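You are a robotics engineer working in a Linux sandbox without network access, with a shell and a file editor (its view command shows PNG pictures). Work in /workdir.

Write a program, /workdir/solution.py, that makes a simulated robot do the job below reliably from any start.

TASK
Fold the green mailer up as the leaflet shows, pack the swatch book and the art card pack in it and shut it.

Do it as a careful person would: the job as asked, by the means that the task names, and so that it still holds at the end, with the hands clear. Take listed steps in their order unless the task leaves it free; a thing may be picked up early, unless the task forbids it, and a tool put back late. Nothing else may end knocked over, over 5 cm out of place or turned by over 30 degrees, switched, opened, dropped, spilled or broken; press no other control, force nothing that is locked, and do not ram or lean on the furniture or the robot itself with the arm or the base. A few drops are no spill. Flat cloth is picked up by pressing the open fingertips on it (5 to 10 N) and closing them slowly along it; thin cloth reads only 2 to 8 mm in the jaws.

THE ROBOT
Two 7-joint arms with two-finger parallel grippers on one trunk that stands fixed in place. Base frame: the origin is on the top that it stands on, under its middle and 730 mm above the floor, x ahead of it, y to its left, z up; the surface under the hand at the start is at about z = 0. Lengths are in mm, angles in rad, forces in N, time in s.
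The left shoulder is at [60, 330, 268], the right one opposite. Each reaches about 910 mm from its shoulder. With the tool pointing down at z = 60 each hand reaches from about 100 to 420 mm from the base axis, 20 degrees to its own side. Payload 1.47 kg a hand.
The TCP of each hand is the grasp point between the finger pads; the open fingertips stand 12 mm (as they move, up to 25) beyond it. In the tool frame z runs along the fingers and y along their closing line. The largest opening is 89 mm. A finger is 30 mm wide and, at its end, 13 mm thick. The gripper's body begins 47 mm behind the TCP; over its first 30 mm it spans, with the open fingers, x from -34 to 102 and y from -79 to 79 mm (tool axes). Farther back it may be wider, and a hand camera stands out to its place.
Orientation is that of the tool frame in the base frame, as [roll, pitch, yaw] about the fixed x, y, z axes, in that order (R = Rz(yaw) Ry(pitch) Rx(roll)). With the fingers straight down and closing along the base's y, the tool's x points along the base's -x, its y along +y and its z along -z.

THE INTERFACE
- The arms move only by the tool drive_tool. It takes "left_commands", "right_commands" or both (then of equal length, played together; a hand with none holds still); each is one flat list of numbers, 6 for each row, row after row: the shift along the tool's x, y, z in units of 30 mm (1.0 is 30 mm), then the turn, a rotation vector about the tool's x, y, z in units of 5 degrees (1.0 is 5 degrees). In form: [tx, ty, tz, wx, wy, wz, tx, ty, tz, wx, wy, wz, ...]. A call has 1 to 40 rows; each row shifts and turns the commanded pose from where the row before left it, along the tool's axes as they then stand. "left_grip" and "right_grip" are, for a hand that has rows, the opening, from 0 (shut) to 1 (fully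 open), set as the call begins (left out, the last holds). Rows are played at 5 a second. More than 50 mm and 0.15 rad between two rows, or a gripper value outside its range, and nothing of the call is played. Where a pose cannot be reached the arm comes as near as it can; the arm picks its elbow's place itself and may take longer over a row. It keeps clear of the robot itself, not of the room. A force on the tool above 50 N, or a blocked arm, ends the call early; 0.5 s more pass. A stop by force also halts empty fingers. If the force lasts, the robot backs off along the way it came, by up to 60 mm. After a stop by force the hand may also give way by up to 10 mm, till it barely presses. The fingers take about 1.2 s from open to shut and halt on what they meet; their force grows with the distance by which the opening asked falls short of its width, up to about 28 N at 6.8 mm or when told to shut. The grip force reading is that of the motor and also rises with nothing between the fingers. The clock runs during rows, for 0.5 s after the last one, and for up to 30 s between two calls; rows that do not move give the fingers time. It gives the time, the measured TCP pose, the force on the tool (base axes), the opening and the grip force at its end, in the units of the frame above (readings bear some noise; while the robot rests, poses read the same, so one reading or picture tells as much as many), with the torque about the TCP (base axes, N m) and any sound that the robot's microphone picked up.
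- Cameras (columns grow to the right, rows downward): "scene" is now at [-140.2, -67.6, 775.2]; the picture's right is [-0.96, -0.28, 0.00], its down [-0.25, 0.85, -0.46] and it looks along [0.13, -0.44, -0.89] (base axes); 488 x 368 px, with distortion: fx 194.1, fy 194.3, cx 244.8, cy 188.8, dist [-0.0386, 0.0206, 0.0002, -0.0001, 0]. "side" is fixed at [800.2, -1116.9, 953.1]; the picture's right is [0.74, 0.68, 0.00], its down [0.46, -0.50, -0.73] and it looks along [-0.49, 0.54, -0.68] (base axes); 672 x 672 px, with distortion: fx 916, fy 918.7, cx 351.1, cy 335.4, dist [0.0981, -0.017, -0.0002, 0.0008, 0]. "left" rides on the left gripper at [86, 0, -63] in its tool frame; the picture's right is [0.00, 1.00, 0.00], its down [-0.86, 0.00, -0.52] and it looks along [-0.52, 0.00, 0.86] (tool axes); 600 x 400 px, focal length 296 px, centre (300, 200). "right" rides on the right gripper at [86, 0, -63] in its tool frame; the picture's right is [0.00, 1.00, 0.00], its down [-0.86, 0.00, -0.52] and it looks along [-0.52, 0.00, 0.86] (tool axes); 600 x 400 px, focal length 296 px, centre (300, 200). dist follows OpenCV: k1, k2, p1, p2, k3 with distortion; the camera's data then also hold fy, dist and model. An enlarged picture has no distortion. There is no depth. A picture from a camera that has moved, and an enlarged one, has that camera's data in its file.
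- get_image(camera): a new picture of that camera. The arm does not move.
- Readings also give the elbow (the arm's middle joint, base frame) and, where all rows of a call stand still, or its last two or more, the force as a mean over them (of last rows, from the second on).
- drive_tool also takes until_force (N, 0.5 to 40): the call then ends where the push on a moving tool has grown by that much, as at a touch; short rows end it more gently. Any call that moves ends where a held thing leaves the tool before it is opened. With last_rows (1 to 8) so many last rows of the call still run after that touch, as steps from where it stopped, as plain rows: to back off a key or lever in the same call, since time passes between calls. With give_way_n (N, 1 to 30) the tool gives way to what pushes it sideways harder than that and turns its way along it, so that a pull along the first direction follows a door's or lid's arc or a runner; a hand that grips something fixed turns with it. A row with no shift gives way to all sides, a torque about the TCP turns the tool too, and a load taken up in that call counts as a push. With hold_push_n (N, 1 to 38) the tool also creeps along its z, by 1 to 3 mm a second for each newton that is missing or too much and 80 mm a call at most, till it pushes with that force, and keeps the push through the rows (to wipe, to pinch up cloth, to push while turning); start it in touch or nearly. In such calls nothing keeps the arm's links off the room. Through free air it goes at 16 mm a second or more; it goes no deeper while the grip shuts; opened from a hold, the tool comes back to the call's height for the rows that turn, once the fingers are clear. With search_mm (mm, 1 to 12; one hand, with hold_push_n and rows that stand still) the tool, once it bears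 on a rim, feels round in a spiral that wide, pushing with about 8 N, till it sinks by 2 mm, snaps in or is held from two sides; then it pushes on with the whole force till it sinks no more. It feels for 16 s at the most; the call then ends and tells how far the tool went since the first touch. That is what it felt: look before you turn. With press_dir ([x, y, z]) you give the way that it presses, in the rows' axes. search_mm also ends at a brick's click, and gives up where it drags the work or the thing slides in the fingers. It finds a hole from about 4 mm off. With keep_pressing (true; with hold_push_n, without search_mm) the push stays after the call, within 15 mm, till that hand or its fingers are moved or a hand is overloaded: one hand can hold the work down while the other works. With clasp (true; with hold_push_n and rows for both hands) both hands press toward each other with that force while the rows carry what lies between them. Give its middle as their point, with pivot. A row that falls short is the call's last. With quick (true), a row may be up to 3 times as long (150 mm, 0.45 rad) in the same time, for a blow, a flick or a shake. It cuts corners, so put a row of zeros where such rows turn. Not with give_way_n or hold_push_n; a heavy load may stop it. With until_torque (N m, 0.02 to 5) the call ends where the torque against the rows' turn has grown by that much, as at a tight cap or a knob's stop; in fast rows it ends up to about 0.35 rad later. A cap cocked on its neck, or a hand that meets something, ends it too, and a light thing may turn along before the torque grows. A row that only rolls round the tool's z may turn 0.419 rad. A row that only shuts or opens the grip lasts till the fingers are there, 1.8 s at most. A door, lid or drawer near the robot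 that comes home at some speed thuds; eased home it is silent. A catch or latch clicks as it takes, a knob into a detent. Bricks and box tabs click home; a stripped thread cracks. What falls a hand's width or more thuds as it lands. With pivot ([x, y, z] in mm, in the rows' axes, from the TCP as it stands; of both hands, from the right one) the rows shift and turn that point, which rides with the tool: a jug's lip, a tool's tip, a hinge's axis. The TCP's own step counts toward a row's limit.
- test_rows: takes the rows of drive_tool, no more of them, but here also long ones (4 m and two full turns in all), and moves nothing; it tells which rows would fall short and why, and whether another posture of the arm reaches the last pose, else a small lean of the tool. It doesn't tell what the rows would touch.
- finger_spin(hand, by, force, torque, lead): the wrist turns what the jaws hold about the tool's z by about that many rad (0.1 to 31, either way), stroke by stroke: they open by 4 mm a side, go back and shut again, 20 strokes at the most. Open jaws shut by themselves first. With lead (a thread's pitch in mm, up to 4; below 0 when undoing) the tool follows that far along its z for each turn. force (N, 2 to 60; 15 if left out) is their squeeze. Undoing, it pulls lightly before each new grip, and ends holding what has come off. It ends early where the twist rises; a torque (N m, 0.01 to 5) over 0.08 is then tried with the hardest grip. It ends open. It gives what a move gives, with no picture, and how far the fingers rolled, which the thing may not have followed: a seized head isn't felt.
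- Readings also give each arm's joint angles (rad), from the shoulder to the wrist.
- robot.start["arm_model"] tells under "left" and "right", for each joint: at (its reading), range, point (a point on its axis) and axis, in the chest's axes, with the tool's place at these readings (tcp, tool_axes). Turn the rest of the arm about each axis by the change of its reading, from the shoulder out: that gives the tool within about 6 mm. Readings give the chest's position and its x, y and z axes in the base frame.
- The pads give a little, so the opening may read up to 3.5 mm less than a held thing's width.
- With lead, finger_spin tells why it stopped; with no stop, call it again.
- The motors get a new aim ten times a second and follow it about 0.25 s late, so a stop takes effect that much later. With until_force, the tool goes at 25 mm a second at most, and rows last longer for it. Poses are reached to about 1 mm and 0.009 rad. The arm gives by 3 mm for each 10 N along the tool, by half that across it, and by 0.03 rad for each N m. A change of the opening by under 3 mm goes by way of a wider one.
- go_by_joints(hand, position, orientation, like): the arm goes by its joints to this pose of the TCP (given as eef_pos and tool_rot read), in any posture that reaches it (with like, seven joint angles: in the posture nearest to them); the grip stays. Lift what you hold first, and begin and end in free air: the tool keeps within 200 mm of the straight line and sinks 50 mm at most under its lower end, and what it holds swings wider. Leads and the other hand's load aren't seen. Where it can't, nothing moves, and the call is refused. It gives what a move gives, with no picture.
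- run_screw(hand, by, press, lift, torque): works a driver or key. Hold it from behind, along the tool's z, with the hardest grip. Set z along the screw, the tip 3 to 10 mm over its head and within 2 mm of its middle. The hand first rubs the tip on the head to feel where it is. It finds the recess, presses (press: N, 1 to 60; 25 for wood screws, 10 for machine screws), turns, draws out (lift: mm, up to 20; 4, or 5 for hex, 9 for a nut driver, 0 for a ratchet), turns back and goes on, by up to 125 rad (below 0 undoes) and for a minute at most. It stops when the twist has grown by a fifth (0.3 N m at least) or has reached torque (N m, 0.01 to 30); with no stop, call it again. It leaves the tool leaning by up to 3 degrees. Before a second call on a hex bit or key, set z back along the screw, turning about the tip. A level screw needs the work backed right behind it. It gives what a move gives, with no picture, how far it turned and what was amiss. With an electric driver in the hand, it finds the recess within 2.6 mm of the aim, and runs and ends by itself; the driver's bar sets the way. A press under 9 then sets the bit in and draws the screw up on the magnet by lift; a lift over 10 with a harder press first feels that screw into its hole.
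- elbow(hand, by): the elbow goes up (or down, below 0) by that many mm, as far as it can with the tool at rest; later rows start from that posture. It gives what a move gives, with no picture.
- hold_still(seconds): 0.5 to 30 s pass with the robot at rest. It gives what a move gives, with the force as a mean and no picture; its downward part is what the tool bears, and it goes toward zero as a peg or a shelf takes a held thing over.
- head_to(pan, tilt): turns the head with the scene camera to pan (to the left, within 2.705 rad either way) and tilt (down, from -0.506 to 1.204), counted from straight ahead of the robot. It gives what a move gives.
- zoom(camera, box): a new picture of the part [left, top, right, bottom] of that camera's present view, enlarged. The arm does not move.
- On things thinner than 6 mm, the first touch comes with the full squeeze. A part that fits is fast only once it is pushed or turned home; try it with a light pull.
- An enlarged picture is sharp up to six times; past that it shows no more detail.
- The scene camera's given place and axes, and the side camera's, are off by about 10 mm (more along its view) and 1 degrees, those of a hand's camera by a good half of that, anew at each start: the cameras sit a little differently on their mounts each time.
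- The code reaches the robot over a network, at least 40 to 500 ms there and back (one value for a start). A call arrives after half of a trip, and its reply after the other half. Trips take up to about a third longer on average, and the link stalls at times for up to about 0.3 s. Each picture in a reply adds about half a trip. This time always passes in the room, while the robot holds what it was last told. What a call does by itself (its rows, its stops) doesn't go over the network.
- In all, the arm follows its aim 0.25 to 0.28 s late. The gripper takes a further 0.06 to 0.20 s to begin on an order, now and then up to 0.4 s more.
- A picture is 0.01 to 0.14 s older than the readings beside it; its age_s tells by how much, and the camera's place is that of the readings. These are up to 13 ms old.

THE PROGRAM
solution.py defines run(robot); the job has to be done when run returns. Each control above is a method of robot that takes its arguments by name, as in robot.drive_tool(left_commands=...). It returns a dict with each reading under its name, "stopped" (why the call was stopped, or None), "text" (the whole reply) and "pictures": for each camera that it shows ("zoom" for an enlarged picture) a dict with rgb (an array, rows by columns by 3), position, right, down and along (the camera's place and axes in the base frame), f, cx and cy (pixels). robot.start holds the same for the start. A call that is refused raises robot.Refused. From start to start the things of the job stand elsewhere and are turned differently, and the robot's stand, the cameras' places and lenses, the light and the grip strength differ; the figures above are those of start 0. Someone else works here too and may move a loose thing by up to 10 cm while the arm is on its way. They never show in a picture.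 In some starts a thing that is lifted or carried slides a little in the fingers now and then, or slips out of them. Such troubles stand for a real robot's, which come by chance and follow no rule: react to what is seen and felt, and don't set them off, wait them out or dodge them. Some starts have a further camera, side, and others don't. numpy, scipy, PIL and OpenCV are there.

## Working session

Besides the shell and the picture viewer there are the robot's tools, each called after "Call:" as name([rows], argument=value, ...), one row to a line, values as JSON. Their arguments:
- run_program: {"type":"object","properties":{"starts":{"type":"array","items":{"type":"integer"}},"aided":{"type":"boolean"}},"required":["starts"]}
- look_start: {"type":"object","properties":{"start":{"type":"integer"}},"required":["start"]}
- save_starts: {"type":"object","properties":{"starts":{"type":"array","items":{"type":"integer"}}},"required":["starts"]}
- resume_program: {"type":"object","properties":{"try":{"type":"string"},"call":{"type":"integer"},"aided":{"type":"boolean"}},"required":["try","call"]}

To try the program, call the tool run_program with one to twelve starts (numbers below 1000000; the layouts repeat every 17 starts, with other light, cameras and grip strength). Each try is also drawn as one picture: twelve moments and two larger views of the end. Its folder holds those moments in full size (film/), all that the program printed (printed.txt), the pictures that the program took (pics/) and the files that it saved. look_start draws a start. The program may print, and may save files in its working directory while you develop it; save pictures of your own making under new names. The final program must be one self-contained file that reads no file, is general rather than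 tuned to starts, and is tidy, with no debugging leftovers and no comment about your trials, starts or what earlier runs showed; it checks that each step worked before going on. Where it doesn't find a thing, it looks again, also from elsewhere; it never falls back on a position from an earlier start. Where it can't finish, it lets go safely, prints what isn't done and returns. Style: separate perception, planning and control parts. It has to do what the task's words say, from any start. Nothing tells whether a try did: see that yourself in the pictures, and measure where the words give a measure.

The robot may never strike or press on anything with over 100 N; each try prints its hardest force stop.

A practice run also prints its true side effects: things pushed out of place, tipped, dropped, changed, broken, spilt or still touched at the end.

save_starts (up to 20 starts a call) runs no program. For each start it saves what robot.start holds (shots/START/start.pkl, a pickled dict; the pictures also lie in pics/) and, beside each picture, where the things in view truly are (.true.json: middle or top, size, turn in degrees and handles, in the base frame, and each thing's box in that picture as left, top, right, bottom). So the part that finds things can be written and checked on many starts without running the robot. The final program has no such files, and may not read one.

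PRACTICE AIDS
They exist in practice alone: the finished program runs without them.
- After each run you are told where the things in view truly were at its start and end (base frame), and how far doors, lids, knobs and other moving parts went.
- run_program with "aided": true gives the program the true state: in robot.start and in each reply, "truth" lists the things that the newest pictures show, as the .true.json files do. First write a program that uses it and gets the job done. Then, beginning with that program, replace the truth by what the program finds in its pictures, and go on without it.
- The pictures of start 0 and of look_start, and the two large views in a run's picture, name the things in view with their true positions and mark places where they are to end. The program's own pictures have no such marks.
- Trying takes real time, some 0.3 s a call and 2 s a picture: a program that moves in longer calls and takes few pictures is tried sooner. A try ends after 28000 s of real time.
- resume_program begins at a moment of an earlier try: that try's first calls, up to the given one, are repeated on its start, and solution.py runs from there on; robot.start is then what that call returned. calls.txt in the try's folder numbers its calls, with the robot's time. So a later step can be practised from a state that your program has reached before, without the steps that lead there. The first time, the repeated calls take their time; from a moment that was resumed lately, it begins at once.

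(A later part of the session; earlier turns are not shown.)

Call:
run_program(starts=[7,2,10,22,0,15], aided=true)

```text
start 7: the program ran to its end; ended at 636 s after 446 calls; force stops 0; side effects: none; picture: runs/082_start7/film.png
truly, at the start (base frame, mm): green mailer middle [214.0, -49.0, 2.0], turned 119.0 degrees; swatch book middle [284.0, -487.0, 9.0], turned -60.0 degrees; green mailer inside top [211.0, -51.0, 3.0], turned 119.0 degrees; art card pack middle [18.0, 129.0, 9.0], turned 39.0 degrees; pan tray leaflet middle [-206.0, -840.0, 393.0], turned -90.0 degrees; green mailer left front ear middle [340.0, -103.0, 2.0], turned to -0.0 degrees (shut 90.0, open 0.0); green mailer front wall middle [287.0, -8.0, 2.0], turned to 0.0 degrees (shut 90.0, open 0.0); green mailer left outer wall middle [272.0, -153.0, 2.0], turned to -0.0 degrees (shut 90.0, open 0.0); green mailer left wall top middle [289.0, -182.0, 2.0], turned to 0.0 degrees (shut 90.0, open 0.0); green mailer left inner wall middle [305.0, -211.0, 2.0], turned to 0.0 degrees (shut 90.0, open 0.0); green mailer right front ear middle [233.0, 86.0, 2.0], turned to -0.0 degrees (shut 90.0, open 0.0)
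truly, at the end (base frame, mm): green mailer middle [211.0, -25.0, 2.0], turned 74.0 degrees; swatch book middle [284.0, -487.0, 9.0], turned -60.0 degrees; green mailer inside top [207.0, -24.0, 3.0], turned 74.0 degrees; art card pack middle [262.0, 289.0, 9.0], turned 0.0 degrees; green mailer right lid wing middle [167.0, 90.0, 114.0], turned to 1.4 degrees (shut 90.0, open 0.0); green mailer tuck flap middle [128.0, -2.0, 191.0], turned to 0.9 degrees (shut 90.0, open 0.0); green mailer right inner wall middle [240.0, 80.0, 62.0], turned to 71.8 degrees (shut 90.0, open 0.0); green mailer right wall top middle [248.0, 105.0, 45.0], turned to 39.1 degrees (shut 90.0, open 0.0); green mailer left front ear middle [243.0, -148.0, 29.0], turned to -0.9 degrees (shut 90.0, open 0.0); green mailer left lid wing middle [112.0, -101.0, 114.0], turned to 0.3 degrees (shut 90.0, open 0.0); green mailer right front ear middle [275.0, 45.0, 37.0], turned to 88.3 degrees (shut 90.0, open 0.0); green mailer front wall middle [273.0, -43.0, 30.0], turned to 68.8 degrees (shut 90.0, open 0.0); green mailer lid middle [139.0, -5.0, 113.0], turned to 2.2 degrees (shut 90.0, open 0.0); green mailer right outer wall middle [241.0, 82.0, 22.0], turned to 40.8 degrees (shut 90.0, open 0.0); green mailer right back ear middle [200.0, 71.0, 35.0], turned to 77.7 degrees (shut 90.0, open 0.0); green mailer left outer wall middle [178.0, -140.0, 2.0], turned to 0.6 degrees (shut 90.0, open 0.0)
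truly, parts that move: green mailer left front ear turns from 90 (shut) to 0 (open) degrees: -0 at the start, -4.3 to 0.1 on the way, -0.9 at the end; green mailer front wall turns from 90 (shut) to 0 (open) degrees: 0 at the start, 0 to 137.5 on the way, 68.8 at the end; green mailer left outer wall turns from 90 (shut) to 0 (open) degrees: -0 at the start, -0 to 2.8 on the way, 0.6 at the end; green mailer left wall top turns from 90 (shut) to 0 (open) degrees: 0 at the start, -0.6 to 3.8 on the way, 1 at the end; green mailer left inner wall turns from 90 (shut) to 0 (open) degrees: 0 at the start, 0 to 0.8 on the way, 0.6 at the end; green mailer right front ear turns from 90 (shut) to 0 (open) degrees: -0 at the start, -4.3 to 170.9 on the way, 88.3 at the end; green mailer left lid wing turns from 90 (shut) to 0 (open) degrees: 0 at the start, 0 to 0.4 on the way, 0.3 at the end; green mailer left back ear turns from 90 (shut) to 0 (open) degrees: 0 at the start, -34.4 to 0.5 on the way, -12.6 at the end
Trying to roll the left side in: the outer left panel stands at 40 degrees.
Trying to roll the left side in: the outer left panel stands at 41 degrees.
Trying to roll the left side in: the outer left panel stands at 42 degrees.
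Not done: roll the left side in; fold the right ears in; raise the right side flap; roll the right side in; pack the swatch book; pack the a
1255s 446 calls cpu 118

start 2: the program ran to its end; ended at 724 s after 520 calls; force stops 0; side effects: none; picture: runs/082_start2/film.png
truly, at the start (base frame, mm): green mailer middle [247.0, -350.0, 2.0], turned 86.0 degrees; swatch book middle [134.0, -732.0, 9.0], turned 7.0 degrees; green mailer inside top [243.0, -350.0, 3.0], turned 86.0 degrees; art card pack middle [139.0, -112.0, 9.0], turned 8.0 degrees; green mailer right inner wall middle [259.0, -165.0, 2.0], turned to 0.0 degrees (shut 90.0, open 0.0); green mailer right front ear middle [337.0, -248.0, 2.0], turned to -0.0 degrees (shut 90.0, open 0.0); green mailer right wall top middle [257.0, -198.0, 2.0], turned to 0.0 degrees (shut 90.0, open 0.0); green mailer right outer wall middle [254.0, -232.0, 2.0], turned to -0.0 degrees (shut 90.0, open 0.0); green mailer left inner wall middle [234.0, -536.0, 2.0], turned to 0.0 degrees (shut 90.0, open 0.0); green mailer left wall top middle [236.0, -503.0, 2.0], turned to 0.0 degrees (shut 90.0, open 0.0); green mailer front wall middle [331.0, -356.0, 2.0], turned to 0.0 degrees (shut 90.0, open 0.0); green mailer left back ear middle [156.0, -453.0, 2.0], turned to 0.0 degrees (shut 90.0, open 0.0); green mailer left lid wing middle [73.0, -439.0, 2.0], turned to 0.0 degrees (shut 90.0, open 0.0); green mailer right back ear middle [171.0, -237.0, 2.0], turned to 0.0 degrees (shut 90.0, open 0.0); green mailer left outer wall middle [239.0, -469.0, 2.0], turned to -0.0 degrees (shut 90.0, open 0.0)
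truly, at the end (base frame, mm): green mailer middle [209.0, -28.0, 2.0], turned 74.0 degrees; swatch book middle [134.0, -732.0, 9.0], turned 7.0 degrees; green mailer inside top [205.0, -27.0, 3.0], turned 74.0 degrees; art card pack middle [260.0, 290.0, 9.0], turned 2.0 degrees; green mailer right lid wing middle [165.0, 87.0, 114.0], turned to 1.4 degrees (shut 90.0, open 0.0); green mailer tuck flap middle [125.0, -5.0, 191.0], turned to 0.8 degrees (shut 90.0, open 0.0); green mailer right inner wall middle [238.0, 77.0, 63.0], turned to 71.8 degrees (shut 90.0, open 0.0); green mailer right wall top middle [245.0, 101.0, 45.0], turned to 37.9 degrees (shut 90.0, open 0.0); green mailer left front ear middle [241.0, -150.0, 29.0], turned to -0.8 degrees (shut 90.0, open 0.0); green mailer left lid wing middle [111.0, -104.0, 114.0], turned to 0.1 degrees (shut 90.0, open 0.0); green mailer right front ear middle [272.0, 43.0, 37.0], turned to 87.3 degrees (shut 90.0, open 0.0); green mailer front wall middle [271.0, -46.0, 30.0], turned to 70.3 degrees (shut 90.0, open 0.0); green mailer lid middle [137.0, -9.0, 113.0], turned to 0.5 degrees (shut 90.0, open 0.0); green mailer right outer wall middle [239.0, 79.0, 22.0], turned to 41.3 degrees (shut 90.0, open 0.0); green mailer right back ear middle [198.0, 68.0, 34.0], turned to 78.6 degrees (shut 90.0, open 0.0); green mailer left outer wall middle [177.0, -143.0, 2.0], turned to 0.5 degrees (shut 90.0, open 0.0)
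truly, parts that move: green mailer right inner wall turns from 90 (shut) to 0 (open) degrees: 0 at the start, 0 to 122.3 on the way, 71.8 at the end; green mailer right front ear turns from 90 (shut) to 0 (open) degrees: -0 at the start, -3.9 to 169.7 on the way, 87.3 at the end; green mailer right wall top turns from 90 (shut) to 0 (open) degrees: 0 at the start, -0.1 to 73.5 on the way, 37.9 at the end; green mailer right outer wall turns from 90 (shut) to 0 (open) degrees: -0 at the start, -0 to 90.4 on the way, 41.3 at the end; green mailer left inner wall turns from 90 (shut) to 0 (open) degrees: 0 at the start, 0 to 1.5 on the way, 1.1 at the end; green mailer left wall top turns from 90 (shut) to 0 (open) degrees: 0 at the start, -0.6 to 3.1 on the way, 1 at the end; green mailer front wall turns from 90 (shut) to 0 (open) degrees: 0 at the start, 0 to 138.1 on the way, 70.3 at the end; green mailer left back ear turns from 90 (shut) to 0 (open) degrees: 0 at the start, -35.4 to 0.1 on the way, -12.1 at the end
Trying to roll the left side in: the outer left panel stands at 40 degrees.
Trying to roll the left side in: the outer left panel stands at 41 degrees.
Trying to roll the left side in: the outer left panel stands at 41 degrees.
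Not done: roll the left side in; fold the right ears in; raise the right side flap; roll the right side in; pack the swatch book; pack the a
1381s 520 calls cpu 124

start 10: the program ran to its end; ended at 781 s after 469 calls; force stops 1, the hardest at 54 N; side effects: none; picture: runs/082_start10/film.png
truly, at the start (base frame, mm): green mailer middle [250.0, -441.0, 2.0], turned 83.0 degrees; swatch book middle [116.0, -681.0, 9.0], turned -51.0 degrees; green mailer inside top [246.0, -440.0, 3.0], turned 83.0 degrees; art card pack middle [86.0, -160.0, 9.0], turned -85.0 degrees; green mailer left inner wall middle [228.0, -626.0, 2.0], turned to 0.0 degrees (shut 90.0, open 0.0); green mailer left back ear middle [154.0, -539.0, 2.0], turned to 0.0 degrees (shut 90.0, open 0.0); green mailer left lid wing middle [71.0, -520.0, 2.0], turned to 0.0 degrees (shut 90.0, open 0.0); green mailer left wall top middle [232.0, -593.0, 2.0], turned to 0.0 degrees (shut 90.0, open 0.0); green mailer left outer wall middle [236.0, -559.0, 2.0], turned to -0.0 degrees (shut 90.0, open 0.0); green mailer right inner wall middle [271.0, -256.0, 2.0], turned to 0.0 degrees (shut 90.0, open 0.0); green mailer left front ear middle [319.0, -559.0, 2.0], turned to -0.0 degrees (shut 90.0, open 0.0); green mailer lid middle [83.0, -421.0, 2.0], turned to -0.0 degrees (shut 90.0, open 0.0); green mailer right wall top middle [268.0, -289.0, 2.0], turned to 0.0 degrees (shut 90.0, open 0.0); green mailer back wall middle [166.0, -431.0, 2.0], turned to -0.0 degrees (shut 90.0, open 0.0); green mailer tuck flap middle [5.0, -412.0, 2.0], turned to -0.0 degrees (shut 90.0, open 0.0); green mailer right front ear middle [345.0, -343.0, 2.0], turned to -0.0 degrees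 (shut 90.0, open 0.0)
truly, at the end (base frame, mm): green mailer middle [211.0, -28.0, 2.0], turned 74.0 degrees; swatch book middle [116.0, -681.0, 9.0], turned -51.0 degrees; green mailer inside top [207.0, -27.0, 3.0], turned 74.0 degrees; art card pack middle [254.0, 289.0, 9.0], turned -179.0 degrees; green mailer right lid wing middle [168.0, 87.0, 114.0], turned to 1.4 degrees (shut 90.0, open 0.0); green mailer tuck flap middle [128.0, -5.0, 191.0], turned to 0.9 degrees (shut 90.0, open 0.0); green mailer right wall top middle [245.0, 93.0, 53.0], turned to 44.0 degrees (shut 90.0, open 0.0); green mailer right inner wall middle [237.0, 65.0, 64.0], turned to 68.4 degrees (shut 90.0, open 0.0); green mailer left front ear middle [243.0, -150.0, 29.0], turned to -0.9 degrees (shut 90.0, open 0.0); green mailer left lid wing middle [114.0, -104.0, 114.0], turned to 0.1 degrees (shut 90.0, open 0.0); green mailer right front ear middle [274.0, 43.0, 37.0], turned to 88.3 degrees (shut 90.0, open 0.0); green mailer front wall middle [273.0, -45.0, 30.0], turned to 70.0 degrees (shut 90.0, open 0.0); green mailer lid middle [140.0, -8.0, 113.0], turned to 0.4 degrees (shut 90.0, open 0.0); green mailer right outer wall middle [240.0, 75.0, 26.0], turned to 51.6 degrees (shut 90.0, open 0.0); green mailer right back ear middle [200.0, 67.0, 34.0], turned to 80.5 degrees (shut 90.0, open 0.0); green mailer left outer wall middle [179.0, -143.0, 2.0], turned to 0.6 degrees (shut 90.0, open 0.0)
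truly, parts that move: green mailer left inner wall turns from 90 (shut) to 0 (open) degrees: 0 at the start, 0 to 2 on the way, 1 at the end; green mailer left back ear turns from 90 (shut) to 0 (open) degrees: 0 at the start, -37.5 to 0.3 on the way, -15.3 at the end; green mailer left lid wing turns from 90 (shut) to 0 (open) degrees: 0 at the start, 0 to 0.2 on the way, 0.1 at the end; green mailer left wall top turns from 90 (shut) to 0 (open) degrees: 0 at the start, -0.6 to 3 on the way, 1 at the end; green mailer left outer wall turns from 90 (shut) to 0 (open) degrees: -0 at the start, -0 to 2.7 on the way, 0.6 at the end; green mailer right inner wall turns from 90 (shut) to 0 (open) degrees: 0 at the start, 0 to 116.9 on the way, 68.4 at the end; green mailer left front ear turns from 90 (shut) to 0 (open) degrees: -0 at the start, -4.2 to 0.3 on the way, -0.9 at the end; green mailer lid turns from 90 (shut) to 0 (open) degrees: -0 at the start, -0.2 to 4.7 on the way, 0.4 at the end
Trying to roll the left side in: the tabs did not click into their slots.
Trying to roll the left side in: stopped in row 3 (left hand): the force on the tool passed its limit at 54 N (the readings are fr
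Trying to roll the left side in: the outer left panel stands at 51 degrees.
Not done: roll the left side in; fold the right ears in; raise the right side flap; roll the right side in; pack the swatch book; pack the a
1453s 469 calls cpu 127

start 22: the program ran to its end; ended at 407 s after 232 calls; force stops 1, the hardest at 50 N; side effects: none; picture: runs/082_start22/film.png
truly, at the start (base frame, mm): green mailer middle [178.0, 61.0, 2.0], turned 126.0 degrees; swatch book middle [309.0, 342.0, 9.0], turned -54.0 degrees; green mailer inside top [175.0, 59.0, 3.0], turned 126.0 degrees; art card pack middle [288.0, -306.0, 9.0], turned -143.0 degrees; mailer leaflet middle [491.0, 11.0, 133.0], turned -97.0 degrees; green mailer left inner wall middle [287.0, -89.0, 2.0], turned to 0.0 degrees (shut 90.0, open 0.0); green mailer left wall top middle [268.0, -62.0, 2.0], turned to 0.0 degrees (shut 90.0, open 0.0); green mailer left front ear middle [309.0, 22.0, 2.0], turned to -0.0 degrees (shut 90.0, open 0.0); green mailer front wall middle [246.0, 111.0, 2.0], turned to 0.0 degrees (shut 90.0, open 0.0); green mailer right front ear middle [182.0, 198.0, 2.0], turned to -0.0 degrees (shut 90.0, open 0.0); green mailer left outer wall middle [248.0, -35.0, 2.0], turned to -0.0 degrees (shut 90.0, open 0.0); green mailer left back ear middle [174.0, -75.0, 2.0], turned to 0.0 degrees (shut 90.0, open 0.0); green mailer right outer wall middle [108.0, 158.0, 2.0], turned to -0.0 degrees (shut 90.0, open 0.0); green mailer right wall top middle [88.0, 185.0, 2.0], turned to 0.0 degrees (shut 90.0, open 0.0); green mailer back wall middle [109.0, 12.0, 2.0], turned to -0.0 degrees (shut 90.0, open 0.0); green mailer right inner wall middle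 [69.0, 212.0, 2.0], turned to 0.0 degrees (shut 90.0, open 0.0)
truly, at the end (base frame, mm): green mailer middle [273.0, -33.0, 20.0], turned 87.0 degrees; swatch book middle [256.0, -290.0, 9.0], turned 0.0 degrees; green mailer inside top [269.0, -33.0, 22.0], turned 87.0 degrees; art card pack middle [253.0, -365.0, 9.0], turned -180.0 degrees; green mailer tuck flap middle [185.0, -28.0, 227.0], turned to 0.1 degrees (shut 90.0, open 0.0); green mailer left lid wing middle [194.0, -128.0, 149.0], turned to 0.9 degrees (shut 90.0, open 0.0); green mailer right lid wing middle [205.0, 70.0, 149.0], turned to 0.3 degrees (shut 90.0, open 0.0); green mailer lid middle [199.0, -29.0, 149.0], turned to 2.9 degrees (shut 90.0, open 0.0); green mailer left back ear middle [209.0, -139.0, 66.0], turned to 0.5 degrees (shut 90.0, open 0.0); green mailer right back ear middle [222.0, 79.0, 66.0], turned to 0.4 degrees (shut 90.0, open 0.0); mailer leaflet middle [492.0, 11.0, 133.0], turned -97.0 degrees; green mailer right inner wall middle [283.0, 153.0, 20.0], turned to 0.5 degrees (shut 90.0, open 0.0); green mailer left wall top middle [264.0, -186.0, 20.0], turned to 0.0 degrees (shut 90.0, open 0.0); green mailer left outer wall middle [266.0, -152.0, 20.0], turned to 0.4 degrees (shut 90.0, open 0.0); green mailer left inner wall middle [262.0, -219.0, 20.0], turned to 0.0 degrees (shut 90.0, open 0.0); green mailer right wall top middle [281.0, 119.0, 20.0], turned to -0.6 degrees (shut 90.0, open 0.0)
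truly, parts that move: green mailer left inner wall turns from 90 (shut) to 0 (open) degrees: 0 at the start, 0 to 0.2 on the way, 0 at the end; green mailer left wall top turns from 90 (shut) to 0 (open) degrees: 0 at the start, -0.1 to 0.1 on the way, 0 at the end; green mailer left front ear turns from 90 (shut) to 0 (open) degrees: -0 at the start, -2.3 to 0.1 on the way, -1.1 at the end; green mailer front wall turns from 90 (shut) to 0 (open) degrees: 0 at the start, 0 to 136.2 on the way, 42.7 at the end; green mailer right front ear turns from 90 (shut) to 0 (open) degrees: -0 at the start, -2.3 to 1 on the way, 1 at the end; green mailer left outer wall turns from 90 (shut) to 0 (open) degrees: -0 at the start, -0 to 1 on the way, 0.4 at the end; green mailer left back ear turns from 90 (shut) to 0 (open) degrees: 0 at the start, 0 to 0.5 on the way, 0.5 at the end; green mailer right outer wall turns from 90 (shut) to 0 (open) degrees: -0 at the start, -0 to 0.5 on the way, -0 at the end
Trying to stand the long walls up: stopped in row 30 (right hand): the force on the tool passed its limit at 50 N (the readings ar
Trying to stand the long walls up: the mailer does not look as expected.
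Trying to stand the long walls up: the mailer does not look as expected.
Not done: stand the long walls up; fold the right ears in; raise the right side flap; roll the right side in; fold the left ears in; raise t
661s 232 calls cpu 83

start 0: the program ran to its end; ended at 850 s after 533 calls; force stops 0; side effects: none; picture: runs/082_start0/film.png
truly, at the start (base frame, mm): green mailer middle [239.0, -383.0, 2.0], turned 114.0 degrees; swatch book middle [101.0, -643.0, 9.0], turned -60.0 degrees; green mailer inside top [235.0, -384.0, 3.0], turned 114.0 degrees; art card pack middle [17.0, -121.0, 9.0], turned 112.0 degrees; green mailer left lid wing middle [125.0, -541.0, 2.0], turned to 0.0 degrees (shut 90.0, open 0.0); green mailer tuck flap middle [13.0, -482.0, 2.0], turned to -0.0 degrees (shut 90.0, open 0.0); green mailer left back ear middle [207.0, -516.0, 2.0], turned to 0.0 degrees (shut 90.0, open 0.0); green mailer lid middle [86.0, -450.0, 2.0], turned to -0.0 degrees (shut 90.0, open 0.0); green mailer right front ear middle [271.0, -250.0, 2.0], turned to -0.0 degrees (shut 90.0, open 0.0); green mailer left inner wall middle [314.0, -553.0, 2.0], turned to 0.0 degrees (shut 90.0, open 0.0); green mailer left wall top middle [301.0, -523.0, 2.0], turned to 0.0 degrees (shut 90.0, open 0.0); green mailer left outer wall middle [287.0, -492.0, 2.0], turned to -0.0 degrees (shut 90.0, open 0.0); green mailer back wall middle [161.0, -417.0, 2.0], turned to -0.0 degrees (shut 90.0, open 0.0); green mailer front wall middle [316.0, -349.0, 2.0], turned to 0.0 degrees (shut 90.0, open 0.0); mailer leaflet middle [-201.0, -443.0, 133.0], turned 88.0 degrees; green mailer right inner wall middle [164.0, -213.0, 2.0], turned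 to 0.0 degrees (shut 90.0, open 0.0)
truly, at the end (base frame, mm): green mailer middle [211.0, -27.0, 2.0], turned 74.0 degrees; swatch book middle [257.0, 289.0, 9.0], turned 0.0 degrees; green mailer inside top [207.0, -26.0, 3.0], turned 74.0 degrees; art card pack middle [256.0, 366.0, 9.0], turned 179.0 degrees; green mailer right lid wing middle [169.0, 88.0, 114.0], turned to 1.4 degrees (shut 90.0, open 0.0); green mailer tuck flap middle [134.0, -5.0, 192.0], turned to 0.8 degrees (shut 90.0, open 0.0); green mailer right inner wall middle [241.0, 79.0, 63.0], turned to 71.7 degrees (shut 90.0, open 0.0); green mailer right wall top middle [248.0, 103.0, 45.0], turned to 38.5 degrees (shut 90.0, open 0.0); green mailer left lid wing middle [115.0, -103.0, 114.0], turned to 0.1 degrees (shut 90.0, open 0.0); green mailer left front ear middle [243.0, -149.0, 29.0], turned to -0.9 degrees (shut 90.0, open 0.0); green mailer right front ear middle [274.0, 44.0, 37.0], turned to 88.7 degrees (shut 90.0, open 0.0); green mailer front wall middle [273.0, -44.0, 30.0], turned to 69.6 degrees (shut 90.0, open 0.0); green mailer lid middle [142.0, -7.0, 114.0], turned to 4.7 degrees (shut 90.0, open 0.0); green mailer right outer wall middle [241.0, 81.0, 22.0], turned to 40.9 degrees (shut 90.0, open 0.0); green mailer right back ear middle [200.0, 70.0, 35.0], turned to 78.2 degrees (shut 90.0, open 0.0); green mailer left outer wall middle [178.0, -141.0, 2.0], turned to 0.6 degrees (shut 90.0, open 0.0)
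truly, parts that move: green mailer left lid wing turns from 90 (shut) to 0 (open) degrees: 0 at the start, 0 to 0.1 on the way, 0.1 at the end; green mailer tuck flap turns from 90 (shut) to 0 (open) degrees: -0 at the start, -0 to 1.1 on the way, 0.8 at the end; green mailer left back ear turns from 90 (shut) to 0 (open) degrees: 0 at the start, -34.6 to 0.1 on the way, -12.4 at the end; green mailer lid turns from 90 (shut) to 0 (open) degrees: -0 at the start, -0.1 to 8.8 on the way, 4.7 at the end; green mailer right front ear turns from 90 (shut) to 0 (open) degrees: -0 at the start, -4.1 to 171.4 on the way, 88.7 at the end; green mailer left inner wall turns from 90 (shut) to 0 (open) degrees: 0 at the start, 0 to 0.9 on the way, 0.7 at the end; green mailer left wall top turns from 90 (shut) to 0 (open) degrees: 0 at the start, -0.5 to 3.5 on the way, 1 at the end; green mailer left outer wall turns from 90 (shut) to 0 (open) degrees: -0 at the start, -0 to 2.8 on the way, 0.6 at the end
Trying to roll the left side in: the outer left panel stands at 40 degrees.
Trying to roll the left side in: the outer left panel stands at 41 degrees.
Trying to roll the left side in: the outer left panel stands at 40 degrees.
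Not done: roll the left side in; fold the right ears in; raise the right side flap; roll the right side in; pack the swatch book; pack the a
1637s 533 calls cpu 169

start 15: the program ran to its end; ended at 1405 s after 790 calls; force stops 0; side effects: none; picture: runs/082_start15/film.png
truly, at the start (base frame, mm): green mailer middle [228.0, 437.0, 2.0], turned 77.0 degrees; swatch book middle [38.0, 677.0, 9.0], turned -161.0 degrees; green mailer inside top [224.0, 438.0, 3.0], turned 77.0 degrees; art card pack middle [88.0, 101.0, 9.0], turned 91.0 degrees; green mailer right lid wing middle [88.0, 572.0, 2.0], turned to 0.0 degrees (shut 90.0, open 0.0); green mailer right back ear middle [172.0, 562.0, 2.0], turned to 0.0 degrees (shut 90.0, open 0.0); green mailer left front ear middle [284.0, 312.0, 2.0], turned to -0.0 degrees (shut 90.0, open 0.0); green mailer right inner wall middle [271.0, 618.0, 2.0], turned to 0.0 degrees (shut 90.0, open 0.0); green mailer right wall top middle [263.0, 586.0, 2.0], turned to 0.0 degrees (shut 90.0, open 0.0); green mailer tuck flap middle [-12.0, 494.0, 2.0], turned to -0.0 degrees (shut 90.0, open 0.0); green mailer lid middle [65.0, 475.0, 2.0], turned to -0.0 degrees (shut 90.0, open 0.0); green mailer right outer wall middle [256.0, 553.0, 2.0], turned to -0.0 degrees (shut 90.0, open 0.0); green mailer left inner wall middle [185.0, 256.0, 2.0], turned to 0.0 degrees (shut 90.0, open 0.0); green mailer left wall top middle [193.0, 288.0, 2.0], turned to 0.0 degrees (shut 90.0, open 0.0); green mailer back wall middle [146.0, 456.0, 2.0], turned to -0.0 degrees (shut 90.0, open 0.0)
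truly, at the end (base frame, mm): green mailer middle [245.0, 74.0, 2.0], turned 90.0 degrees; swatch book middle [240.0, 111.0, 12.0], turned -180.0 degrees; green mailer inside top [241.0, 74.0, 3.0], turned 90.0 degrees; art card pack middle [243.0, 40.0, 12.0], turned 1.0 degrees; green mailer right wall top middle [245.0, 160.0, 62.0], turned to 92.9 degrees (shut 90.0, open 0.0); green mailer lid middle [245.0, 74.0, 62.0], turned to 89.1 degrees (shut 90.0, open 0.0); green mailer right front ear middle [277.0, 160.0, 32.0], turned to 89.5 degrees (shut 90.0, open 0.0); green mailer right lid wing middle [245.0, 151.0, 40.0], turned to 90.8 degrees (shut 90.0, open 0.0); green mailer right outer wall middle [245.0, 163.0, 32.0], turned to 89.6 degrees (shut 90.0, open 0.0); green mailer right inner wall middle [245.0, 156.0, 32.0], turned to 86.5 degrees (shut 90.0, open 0.0); green mailer tuck flap middle [297.0, 74.0, 35.0], turned to 90.3 degrees (shut 90.0, open 0.0); green mailer front wall middle [301.0, 74.0, 32.0], turned to 86.8 degrees (shut 90.0, open 0.0); green mailer right back ear middle [216.0, 160.0, 30.0], turned to 89.5 degrees (shut 90.0, open 0.0); green mailer left wall top middle [245.0, -11.0, 62.0], turned to 92.1 degrees (shut 90.0, open 0.0); green mailer left front ear middle [277.0, -11.0, 32.0], turned to 89.4 degrees (shut 90.0, open 0.0); green mailer back wall middle [192.0, 75.0, 32.0], turned to 91.3 degrees (shut 90.0, open 0.0)
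truly, parts that move: green mailer right lid wing turns from 90 (shut) to 0 (open) degrees: 0 at the start, 0 to 164.7 on the way, 90.8 at the end; green mailer right back ear turns from 90 (shut) to 0 (open) degrees: 0 at the start, -42.4 to 172 on the way, 89.5 at the end; green mailer left front ear turns from 90 (shut) to 0 (open) degrees: -0 at the start, -2.9 to 172 on the way, 89.4 at the end; green mailer right inner wall turns from 90 (shut) to 0 (open) degrees: 0 at the start, 0 to 109.5 on the way, 86.5 at the end; green mailer right wall top turns from 90 (shut) to 0 (open) degrees: 0 at the start, -0.6 to 98.4 on the way, 92.9 at the end; green mailer tuck flap turns from 90 (shut) to 0 (open) degrees: -0 at the start, -0.8 to 137 on the way, 90.3 at the end; green mailer lid turns from 90 (shut) to 0 (open) degrees: -0 at the start, -7.3 to 91.3 on the way, 89.1 at the end; green mailer right outer wall turns from 90 (shut) to 0 (open) degrees: -0 at the start, -0 to 90.4 on the way, 89.6 at the end
Trying to roll the right side in: the tabs did not click into their slots.
Trying to roll the left side in: the tabs did not click into their slots.
The mailer is folded, packed and shut.
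2485s 790 calls cpu 174
```

```bash
cd /workdir && grep -n "roll the\|^==" runs/082_start7/log.txt | sed -n 10,48p | sed 's/roll the left  //; s/drive //' | cut -c1-150; echo; grep "roll the\|^== s1[0-9]" runs/082_start10/log.txt | sed 's/roll the left  //; s/drive //'| sed -n 6,36p | cut -c1-150
```

```text
186:216  go_by l p[300, 133, 197] w0 F[0, 0, -1][0, 0, 2]  
187:217  l p[202, 147, 173] w0 F[0, 0, 0][0, -2, 4]   | ba71 ber-13 bel78
188:219  l p[133, 117, 146] w0 F[-1, 0, 0][-1, 0, 3]   | ba71 ber-13 li2 bel78
189:221  l p[191, 102, 146] w0 F[-2, 1, 0][1, 0, 2]   | ba88 ber-13 li7 bel78 wl9
190:223  l p[163, 108, 147] w0 F[1, 0, 0][0, 1, 2]   | ba83 ber-13 li3 bel78
191:225  l p[230, 163, 177] w0 F[-1, 0, 0][-1, 0, 3]   | ba83 ber-13 li3
192:227  l p[277, 194, 41] w0 F[-1, 0, 0][-1, -1, 3]   | ba83 ber-13 li3 ol29
193:229  l p[243, 67, 126] w0 F[0, 1, -1][-2, 0, 3]   | ba78 li3 bel89 il4 ol87 tl5
194:231  l p[251, 80, 129] w0 F[0, 0, 0][0, 0, 4]   | ba78 ber-13 bel87 il4 ol81 tl5
195:233  l p[254, 98, 125] w59 F[0, 0, 1][-1, 0, 3]   | ba78 ber-13 bel89 il4 ol87 tl4
196:235  l p[244, 49, 78] w60 F[0, 0, 3][1, 0, 1]   | ba79 li3 bel92 il32 ol90 tl52
197:237  l p[244, 52, 83] w38 F[-1, 0, 2][0, 1, -1] stopped in row 4 (left hand): the held thing left the tool;  
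198:238  l p[245, 52, 81] w38 F[-1, 0, 3][0, 1, -1]   | ba79 li3 bel91 il26 ol90 tl61
199:240  l p[246, 60, 82] w22 F[0, 0, 2][0, 0, 1]   | ba79 li3 bel89 il26 ol87 tl72
200:242  l p[246, 58, 79] w22 F[0, 1, 1][0, 1, 0] stopped in row 3 (left hand): the held thing left the tool;  
201:243  l p[246, 55, 76] w22 F[-1, 0, 9][0, -1, 1]   | ba79 li2 bel90 il58 ol88 tl73
202:245  l p[244, 50, 64] w22 F[-1, -2, 4][0, 1, 0]   | ba79 li2 bel89 il85 ol88 tl69
203:247  l p[242, 44, 43] w28 F[-1, -2, 0][0, 1, 0]   | ba80 li2 bel89 il97 ol89 tl65
204:249  l p[243, 46, 40] w20 F[-1, -2, 2][1, 2, 0]   | ba80 ber-13 bel89 il105 ol89 tl65
205:251  l p[244, 50, 47] w11 F[2, 1, -4][-1, -1, 4]   | ba80 ber-13 bel90 il114 ol90 tl65
206:253  l p[243, 49, 40] w10 F[1, 1, 2][-1, -2, 1]   | ba81 ber-13 bel90 il117 ol90 tl63
207:255  l p[244, 50, 39] w30 F[0, -1, 0][1, 2, 1]   | ba81 ber-13 bel89 il107 ol89 tl60
208:257  l p[257, 46, 115] w30 F[0, 0, 0][0, 0, 2]   | ba80 li2 bel79 il64 ol51 tl39
209:259  l p[239, 51, 105] w10 F[1, 3, 4][0, -2, 0]   | ba80 li2 bel78 il62 ol45 tl41
210:261  l p[239, 51, 94] w0 F[0, -1, 1][0, 1, 0] stopped in row 6 (left hand): the force on the tool changed   | ba80 li2 bel79 il74 ol36 tl48
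211:263  l p[239, 50, 94] w0 F[-2, 1, 8][0, 1, 1]   | ba80 li2 bel79 il74 ol36 tl48
212:265  l p[239, 49, 93] w0 F[-6, 1, 18][0, 0, 1]   | ba80 li2 bel83 il76 ol38 tl45
213:267  l p[239, 48, 93] w0 F[-8, 2, 27][1, 0, 1]   | ba80 li2 bel85 il78 ol38 tl44
214:269  l p[239, 48, 93] w0 F[-9, 2, 29][0, 0, -1]   | ba80 li2 bel87 il78 ol39 tl44
215:271  l p[239, 51, 112] w0 F[1, -1, 3][0, 1, 0] stopped in row 3 (left hand): the held thing left the tool;  
216:272  l p[236, 52, 147] w0 F[0, -2, 0][-1, 0, 0]   | ba80 li2 bel78 il64 tl39
217:274  go_by l p[359, 188, 381] w0 F[0, 0, 1][0, 0, 1]  
219:== s9 @215 roll the left side in F31 (213,-30,75) fr88 ba79 ber-13 fel88 li2 bel78 il64 TROUBLE the outer left panel stands at 40 degrees v64
220:280  r p[255, -91, 50] w44 F[-1, 1, 1][0, -1, 0]   | ba79 ber-13 li2 bel78 il64
221:282  r p[254, -100, 125] w44 F[0, 0, 0][0, 0, 0]   | ba79 ber-13 li2 il64
222:284  go_by r p[359, -188, 380] w44 F[-1, 0, -1][0, 0, 0]  
224:288  r p[343, -177, 421] w44 F[0, 0, 0][-1, 0, 0]   | li2 bel78 il64 ol40 tl39
225:290  go_by r p[300, -117, 146] w44 F[0, 0, 1][0, 0, 0]  
226:291  r p[299, -117, 131] w50 F[0, 0, 1][1, 1, 0]   | ba79 ber-13 li2 il64

282  l p[229, 165, 176] w0 F[0, 0, -1][-1, 0, 1]   | ba84 ber-15
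284  l p[276, 194, 37] w0 F[0, -1, 0][-1, 0, 1]   | ba84 ber-15 ol38
286  l p[242, 69, 127] w0 F[1, 0, 0][0, -1, 0]   | ba81 bel89 il4 ol87 tl5
288  l p[251, 82, 128] w0 F[-1, 0, 0][0, -1, 1]   | ba81 ber-15 bel87 il4 ol81 tl4
290  l p[255, 99, 125] w60 F[0, 0, -1][0, 0, 1]   | ba81 ber-15 bel89 il4 ol87 tl4
292  l p[242, 50, 77] w60 F[1, 1, 2][0, -1, 0]   | ba81 bel90 il15 ol90 tl66
294  l p[244, 53, 82] w38 F[1, 0, 2][1, 1, -2]   | ba82 bel90 il14 ol90 tl69
296  l p[246, 59, 85] w23 F[0, 0, 3][0, 0, 1] stopped in row 4 (left hand): the held thing left the tool;  
297  l p[246, 59, 83] w23 F[0, 0, 1][0, -1, 0]   | ba83 bel91 il10 ol90 tl80
299  l p[246, 58, 80] w23 F[1, 0, 1][0, 0, 0] stopped in row 3 (left hand): the held thing left the tool;  
300  l p[246, 55, 74] w23 F[-1, -1, 7][0, 1, 0]   | ba84 bel91 il38 ol90 tl90
302  l p[244, 50, 63] w22 F[-1, -2, 3][0, 1, 0]   | ba84 bel89 il60 ol89 tl93
304  l p[242, 45, 42] w29 F[0, -1, 1][0, 0, 0]   | ba85 bel89 il66 ol89 tl94
306  l p[243, 46, 42] w23 F[-3, 1, 10][0, 3, -1]   | ba85 bel89 il75 ol89 tl89
308  l p[243, 50, 46] w10 F[1, 2, -4][0, -2, 3]   | ba85 bel90 il109 ol90 tl69
310  l p[243, 50, 42] w10 F[-2, 3, 8][-1, -2, 1]   | ba84 ber-15 bel90 il110 ol90 tl69
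312  l p[244, 52, 39] w30 F[0, 0, 1][0, 0, 0]   | ba84 ber-15 bel90 il110 ol90 tl69
314  l p[258, 49, 113] w30 F[1, -1, 0][1, 0, -1]   | ba84 bel90 il110 ol90 tl69
316  l p[238, 52, 102] w0 F[0, 0, 1][0, 0, 1]   | ba84 bel90 il109 ol90 tl69
318  l p[238, 51, 92] w0 F[0, -2, 0][1, 2, -1] stopped in row 6 (left hand): the force on the tool changed   | ba84 bel90 il109 ol90 tl70
320  l p[238, 51, 92] w0 F[-3, 0, 9][0, 1, 2]   | ba84 bel90 il109 ol90 tl70
322  l p[238, 50, 92] w0 F[-6, 4, 20][0, 2, 0]   | ba84 bel90 il109 ol90 tl70
324  l p[238, 50, 91] w0 F[-8, 5, 26][0, 2, 0]   | ba84 bel90 il109 ol90 tl70
326  l p[239, 50, 91] w0 F[-9, 6, 30][-1, 0, 1]   | ba84 bel90 il109 ol90 tl70
328  l p[239, 54, 150] w0 F[1, 0, 0][0, 0, 0]   | ba84 bel90 il109 ol90 tl70
330  go_by l p[359, 188, 381] w0 F[0, 0, 0][0, -1, 0]  
== s9 @272 roll the left side in F32 (213,-28,75) fr88 ba84 ber-15 fel90 il109 tl70 ol90 TROUBLE the tabs did not click into their slots v81
336  r p[254, -92, 50] w44 F[1, 0, 1][1, -1, 0]   | ba84 ber-15 il109 ol90 tl70
338  r p[254, -101, 124] w44 F[0, -1, 0][0, -1, 0]   | ba84 ber-15 il109 tl70
340  go_by r p[359, -188, 381] w44 F[0, 1, 0][0, 0, 0]  
344  go_by r p[288, -105, 149] w44 F[0, 0, -1][-1, 1, 0]  
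```

```bash
cd /workdir && grep "roll the\|^== s\(9\|1[0-9]\)" runs/082_start15/log.txt | sed 's/roll the left  //; s/roll the right //; s/drive //; s/stopped in row . (.* hand)://' | grep " | \|^==" | sed 's/ b[e]*[lr]-[0-9]*//' | cut -c1-125 | sed -n '3,75p'
```

```text
280  r p[193, -102, 146] w0 F[0, 0, 0][0, -1, -1]   | ba92 ber88 wr3 li7
282  r p[163, -109, 146] w0 F[0, 1, 0][-1, 0, 0]   | ba88 ber84 li7
284  r p[229, -165, 176] w0 F[0, 0, 0][1, 0, 0]   | ba88 li7
286  r p[275, -192, 45] w0 F[0, 0, 0][0, 0, 0]   | ba88 or40 li7
288  r p[242, -68, 127] w0 F[0, 2, 0][0, -1, 0]   | ba86 ber89 ir4 or88 tr5 li7
290  r p[251, -81, 128] w0 F[0, 0, -1][0, -1, 0]   | ba86 ber88 ir4 or81 tr4 li7
292  r p[256, -99, 125] w60 F[1, 0, 0][0, 1, 0]   | ba86 ber89 ir4 or87 tr4
294  r p[242, -50, 76] w61 F[0, 1, 0][0, -1, 3]   | ba86 ber90 ir11 or90 tr70 li7
296  r p[244, -53, 81] w38 F[0, 1, 0][1, -1, 2]   | ba85 ber90 ir9 or90 tr75 li7
299  r p[246, -59, 83] w22 F[-1, 0, 0][-1, -1, 4]   | ba85 ber90 ir6 or90 tr80 li7
301  r p[246, -56, 75] w23 F[1, 0, -2][0, 0, 8]   | ba86 ber90 ir26 or90 tr99 li7
303  r p[244, -51, 63] w22 F[0, 0, -1][-1, 1, 3]   | ba86 ber90 ir54 or90 tr99 li7
305  r p[242, -45, 42] w28 F[0, -2, 0][-1, 2, 1]   | ba86 ber89 ir62 or90 tr98 li7
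307  r p[242, -45, 42] w25 F[1, -2, 0][-3, 0, 9]   | ba86 ber89 ir68 or89 tr94 li7
309  r p[243, -51, 47] w11 F[0, 1, 2][1, -1, -2]   | ba86 ber90 ir108 or90 tr70 li7
311  r p[243, -50, 44] w11 F[-1, 2, 1][-1, -5, 12]   | ba86 ber90 ir108 or90 tr70 li7
313  r p[243, -52, 39] w30 F[0, 0, 1][0, 0, -1]   | ba86 ber90 ir108 or90 tr70 li7
315  r p[257, -49, 112] w30 F[1, 0, 1][0, 0, 0]   | ba86 ber90 ir108 or90 tr70 li7
317  r p[238, -53, 101] w0 F[0, 1, 0][0, 2, 0]   | ba86 ber90 ir108 or90 tr70 li7
319  r p[238, -52, 92] w0 F[0, 0, 0][-1, 0, -1]  the force on the tool changed  | ba86 ber90 ir108 or90 tr70 li7
321  r p[238, -51, 92] w0 F[0, -2, 0][-3, 0, 6]   | ba86 ber90 ir108 or90 tr70 li7
323  r p[238, -51, 92] w0 F[2, 0, -1][-8, -3, 19]   | ba86 ber90 ir107 or90 tr70 li7
325  r p[239, -50, 92] w0 F[0, 0, 1][-8, -5, 24]   | ba86 ber90 ir107 or90 tr70 li7
327  r p[239, -50, 92] w0 F[1, 0, -1][-10, -7, 29]   | ba86 ber90 ir107 or90 tr70 li7
329  r p[238, -53, 149] w0 F[-1, 1, -1][0, 0, 0]   | ba86 ber90 ir107 or90 tr70 li7
== s9 @274 side in F32 (213,28,105) fr88 ba86 fer90 li7 ir107 tr70 or90 TROUBLE the tabs did not click into their slots v79
337  l p[255, 91, 50] w44 F[0, 0, 0][0, 0, 1]   | ba86 ir107 or90 tr70 li7
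339  l p[255, 100, 125] w44 F[0, 0, 0][0, 0, 0]   | ba86 ir107 tr70 li7
341  l p[256, 101, 165] w44 F[1, 0, 0][0, -1, 0]   | ba86 ir107 tr70 li7
348  l p[283, 112, 134] w50 F[1, -1, 0][0, 0, 0]   | ba86 ir107 tr70 li7
352  l p[255, 93, 49] w50 F[0, 0, 0][0, 0, 0]   | ba86 ir107 or90 tr70 li7
354  l p[255, 93, 49] w3 F[0, 0, 1][0, 0, 0]   | ba86 ir107 or90 tr70 li7
356  l p[256, 92, 49] w3 F[0, 0, 0][-1, 0, 0]   | ba86 ir107 or90 tr70 li7
361  r p[206, -146, 175] w0 F[0, 0, 1][0, 0, 1]   | ba86 ir107 tr70 li7
363  r p[135, -117, 147] w0 F[0, 0, 1][-1, -1, 0]   | ba86 ir106 li7
365  r p[195, -102, 145] w0 F[1, 1, 0][-1, -1, 1]   | ba90 ber90 ir106 wr4 or90 tr70 li10
367  r p[166, -109, 146] w0 F[0, -1, 0][0, 0, 0]   | ba90 ber90 tr70 li7
369  r p[232, -164, 176] w0 F[0, 2, 1][0, 0, 0]   | ba90 ir106 tr70 li7
371  r p[243, -48, 105] w44 F[1, 0, 1][0, 0, -1]   | ba90 ber90 ir106 or90 tr70 li7
373  r p[245, -53, 81] w38 F[-1, 1, 0][0, -1, 0]   | ba89 ber90 ir64 or90 tr57 li7
375  r p[247, -59, 82] w22 F[0, 2, 0][0, -2, -1]   | ba89 ber90 ir64 or90 tr57 li7
377  r p[247, -56, 72] w22 F[1, 1, 1][2, -1, 2]   | ba89 ber90 ir72 or90 tr68 li7
379  r p[245, -51, 62] w22 F[-1, 1, 0][1, -1, 1]   | ba89 ber89 ir79 or88 tr75 li7
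381  r p[243, -44, 42] w28 F[1, 0, 0][0, 1, 0]   | ba88 ber89 ir85 or88 tr75 li7
383  r p[244, -47, 40] w20 F[0, 1, 0][0, -2, 2]   | ba88 ber89 ir91 or89 tr78 li7
385  r p[244, -53, 46] w10 F[-2, 2, 5][2, -3, -5]   | ba88 ber90 ir109 or90 tr71 li7
387  r p[244, -51, 41] w9 F[0, 4, 0][1, -2, 2]   | ba88 ber90 ir108 or90 tr72 li7
389  r p[244, -52, 40] w30 F[0, 0, 0][0, 1, 0]   | ba88 ber90 ir103 or90 tr76 li7
391  r p[260, -48, 113] w30 F[2, -1, 0][0, 0, 0]   | ba88 ber90 ir102 or90 tr77 li7
393  r p[240, -52, 102] w0 F[0, 1, 0][0, 1, -1]   | ba88 ber90 ir102 or90 tr77 li7
395  r p[240, -51, 91] w0 F[1, 0, -1][0, 0, 2]  the force on the tool changed heard: click, click | ba88 ber90 ir98 or90 tr81
397  r p[240, -50, 91] w0 F[0, 0, 0][-4, 0, 11]   | ba88 ber90 ir98 or90 tr81 li7
399  r p[240, -49, 90] w0 F[0, 0, 0][-5, -2, 20]   | ba88 ber90 ir91 or90 tr89 li7
401  r p[240, -50, 89] w0 F[1, 1, 0][-7, -2, 24]   | ba88 ber90 ir86 or90 tr94 li7
403  r p[240, -49, 89] w0 F[1, 1, 0][-8, -3, 25]   | ba88 ber90 ir86 or90 tr94 li7
405  r p[240, -49, 89] w0 F[1, 2, 0][-10, -6, 31]   | ba88 ber90 ir86 or90 tr94 li7
407  r p[242, -53, 151] w0 F[0, -1, 0][0, 0, 0]   | ba88 ber90 ir86 or90 tr93 li7
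== s10 @346 side in F33 (215,28,105) fr88 ba88 li7 fer90 ir86 tr93 or90 
== s11 @411 fold the left ears in F9 (225,25,52) fer90 fr88 ir86 tr93 or90 ber89 ba87 li6 fel91 bel91 
== s12 @442 raise the left side fl F2 (214,-29,75) fer90 fr88 ir87 tr93 or90 ber89 ba87 li6 fel91 bel91 ol41 
458  l p[278, 194, 111] w0 F[1, 0, 0][-1, 1, 0]   | ba87 ber89 ir87 or90 tr93 li6
460  l p[279, 194, 40] w0 F[1, 0, 0][-1, 0, 0]   | ba87 ber89 ir87 or90 tr93 li6 ol41
462  l p[245, 69, 128] w0 F[1, 0, 0][1, -1, 0]   | ber89 ir87 or90 tr93 bel91 il4 ol87 tl4
464  l p[254, 81, 129] w0 F[0, 0, 0][1, -1, 0]   | ber89 ir87 or90 tr93 bel91 il4 ol81 tl4
466  l p[258, 99, 125] w60 F[1, 1, 1][0, -1, 0]   | ber89 ir87 or90 tr93 bel91 il3 ol86 tl4
468  l p[245, 50, 77] w60 F[0, 1, 1][-2, -2, -1]   | ber89 ir87 or90 tr93 bel91 il12 ol90 tl68
470  l p[246, 53, 82] w36 F[1, 0, 2][-1, 0, 0]   | ber89 ir87 or90 tr93 bel91 il8 ol88 tl76
472  l p[248, 59, 84] w23 F[-1, 1, 1][-1, -1, 1]   | ber89 ir87 or90 tr93 bel91 il7 ol89 tl80
475  l p[248, 55, 74] w23 F[0, 0, 6][0, 1, 0]   | ber89 ir87 or90 tr93 bel90 il29 ol89 tl98
477  l p[246, 50, 63] w23 F[1, -1, 3][0, 0, 0]   | ber89 ir87 or90 tr93 bel89 il55 ol89 tl98
479  l p[244, 44, 41] w28 F[0, -2, 0][0, 2, 1]   | ber89 ir87 or90 tr93 bel89 il62 ol89 tl98
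481  l p[245, 44, 42] w25 F[-4, -2, 9][2, 2, 0]   | ber89 ir87 or90 tr93 bel89 il70 ol89 tl92
483  l p[244, 51, 46] w11 F[1, -2, -2][-1, 2, 2]   | ber89 ir87 or90 tr93 bel90 il108 ol90 tl70
```

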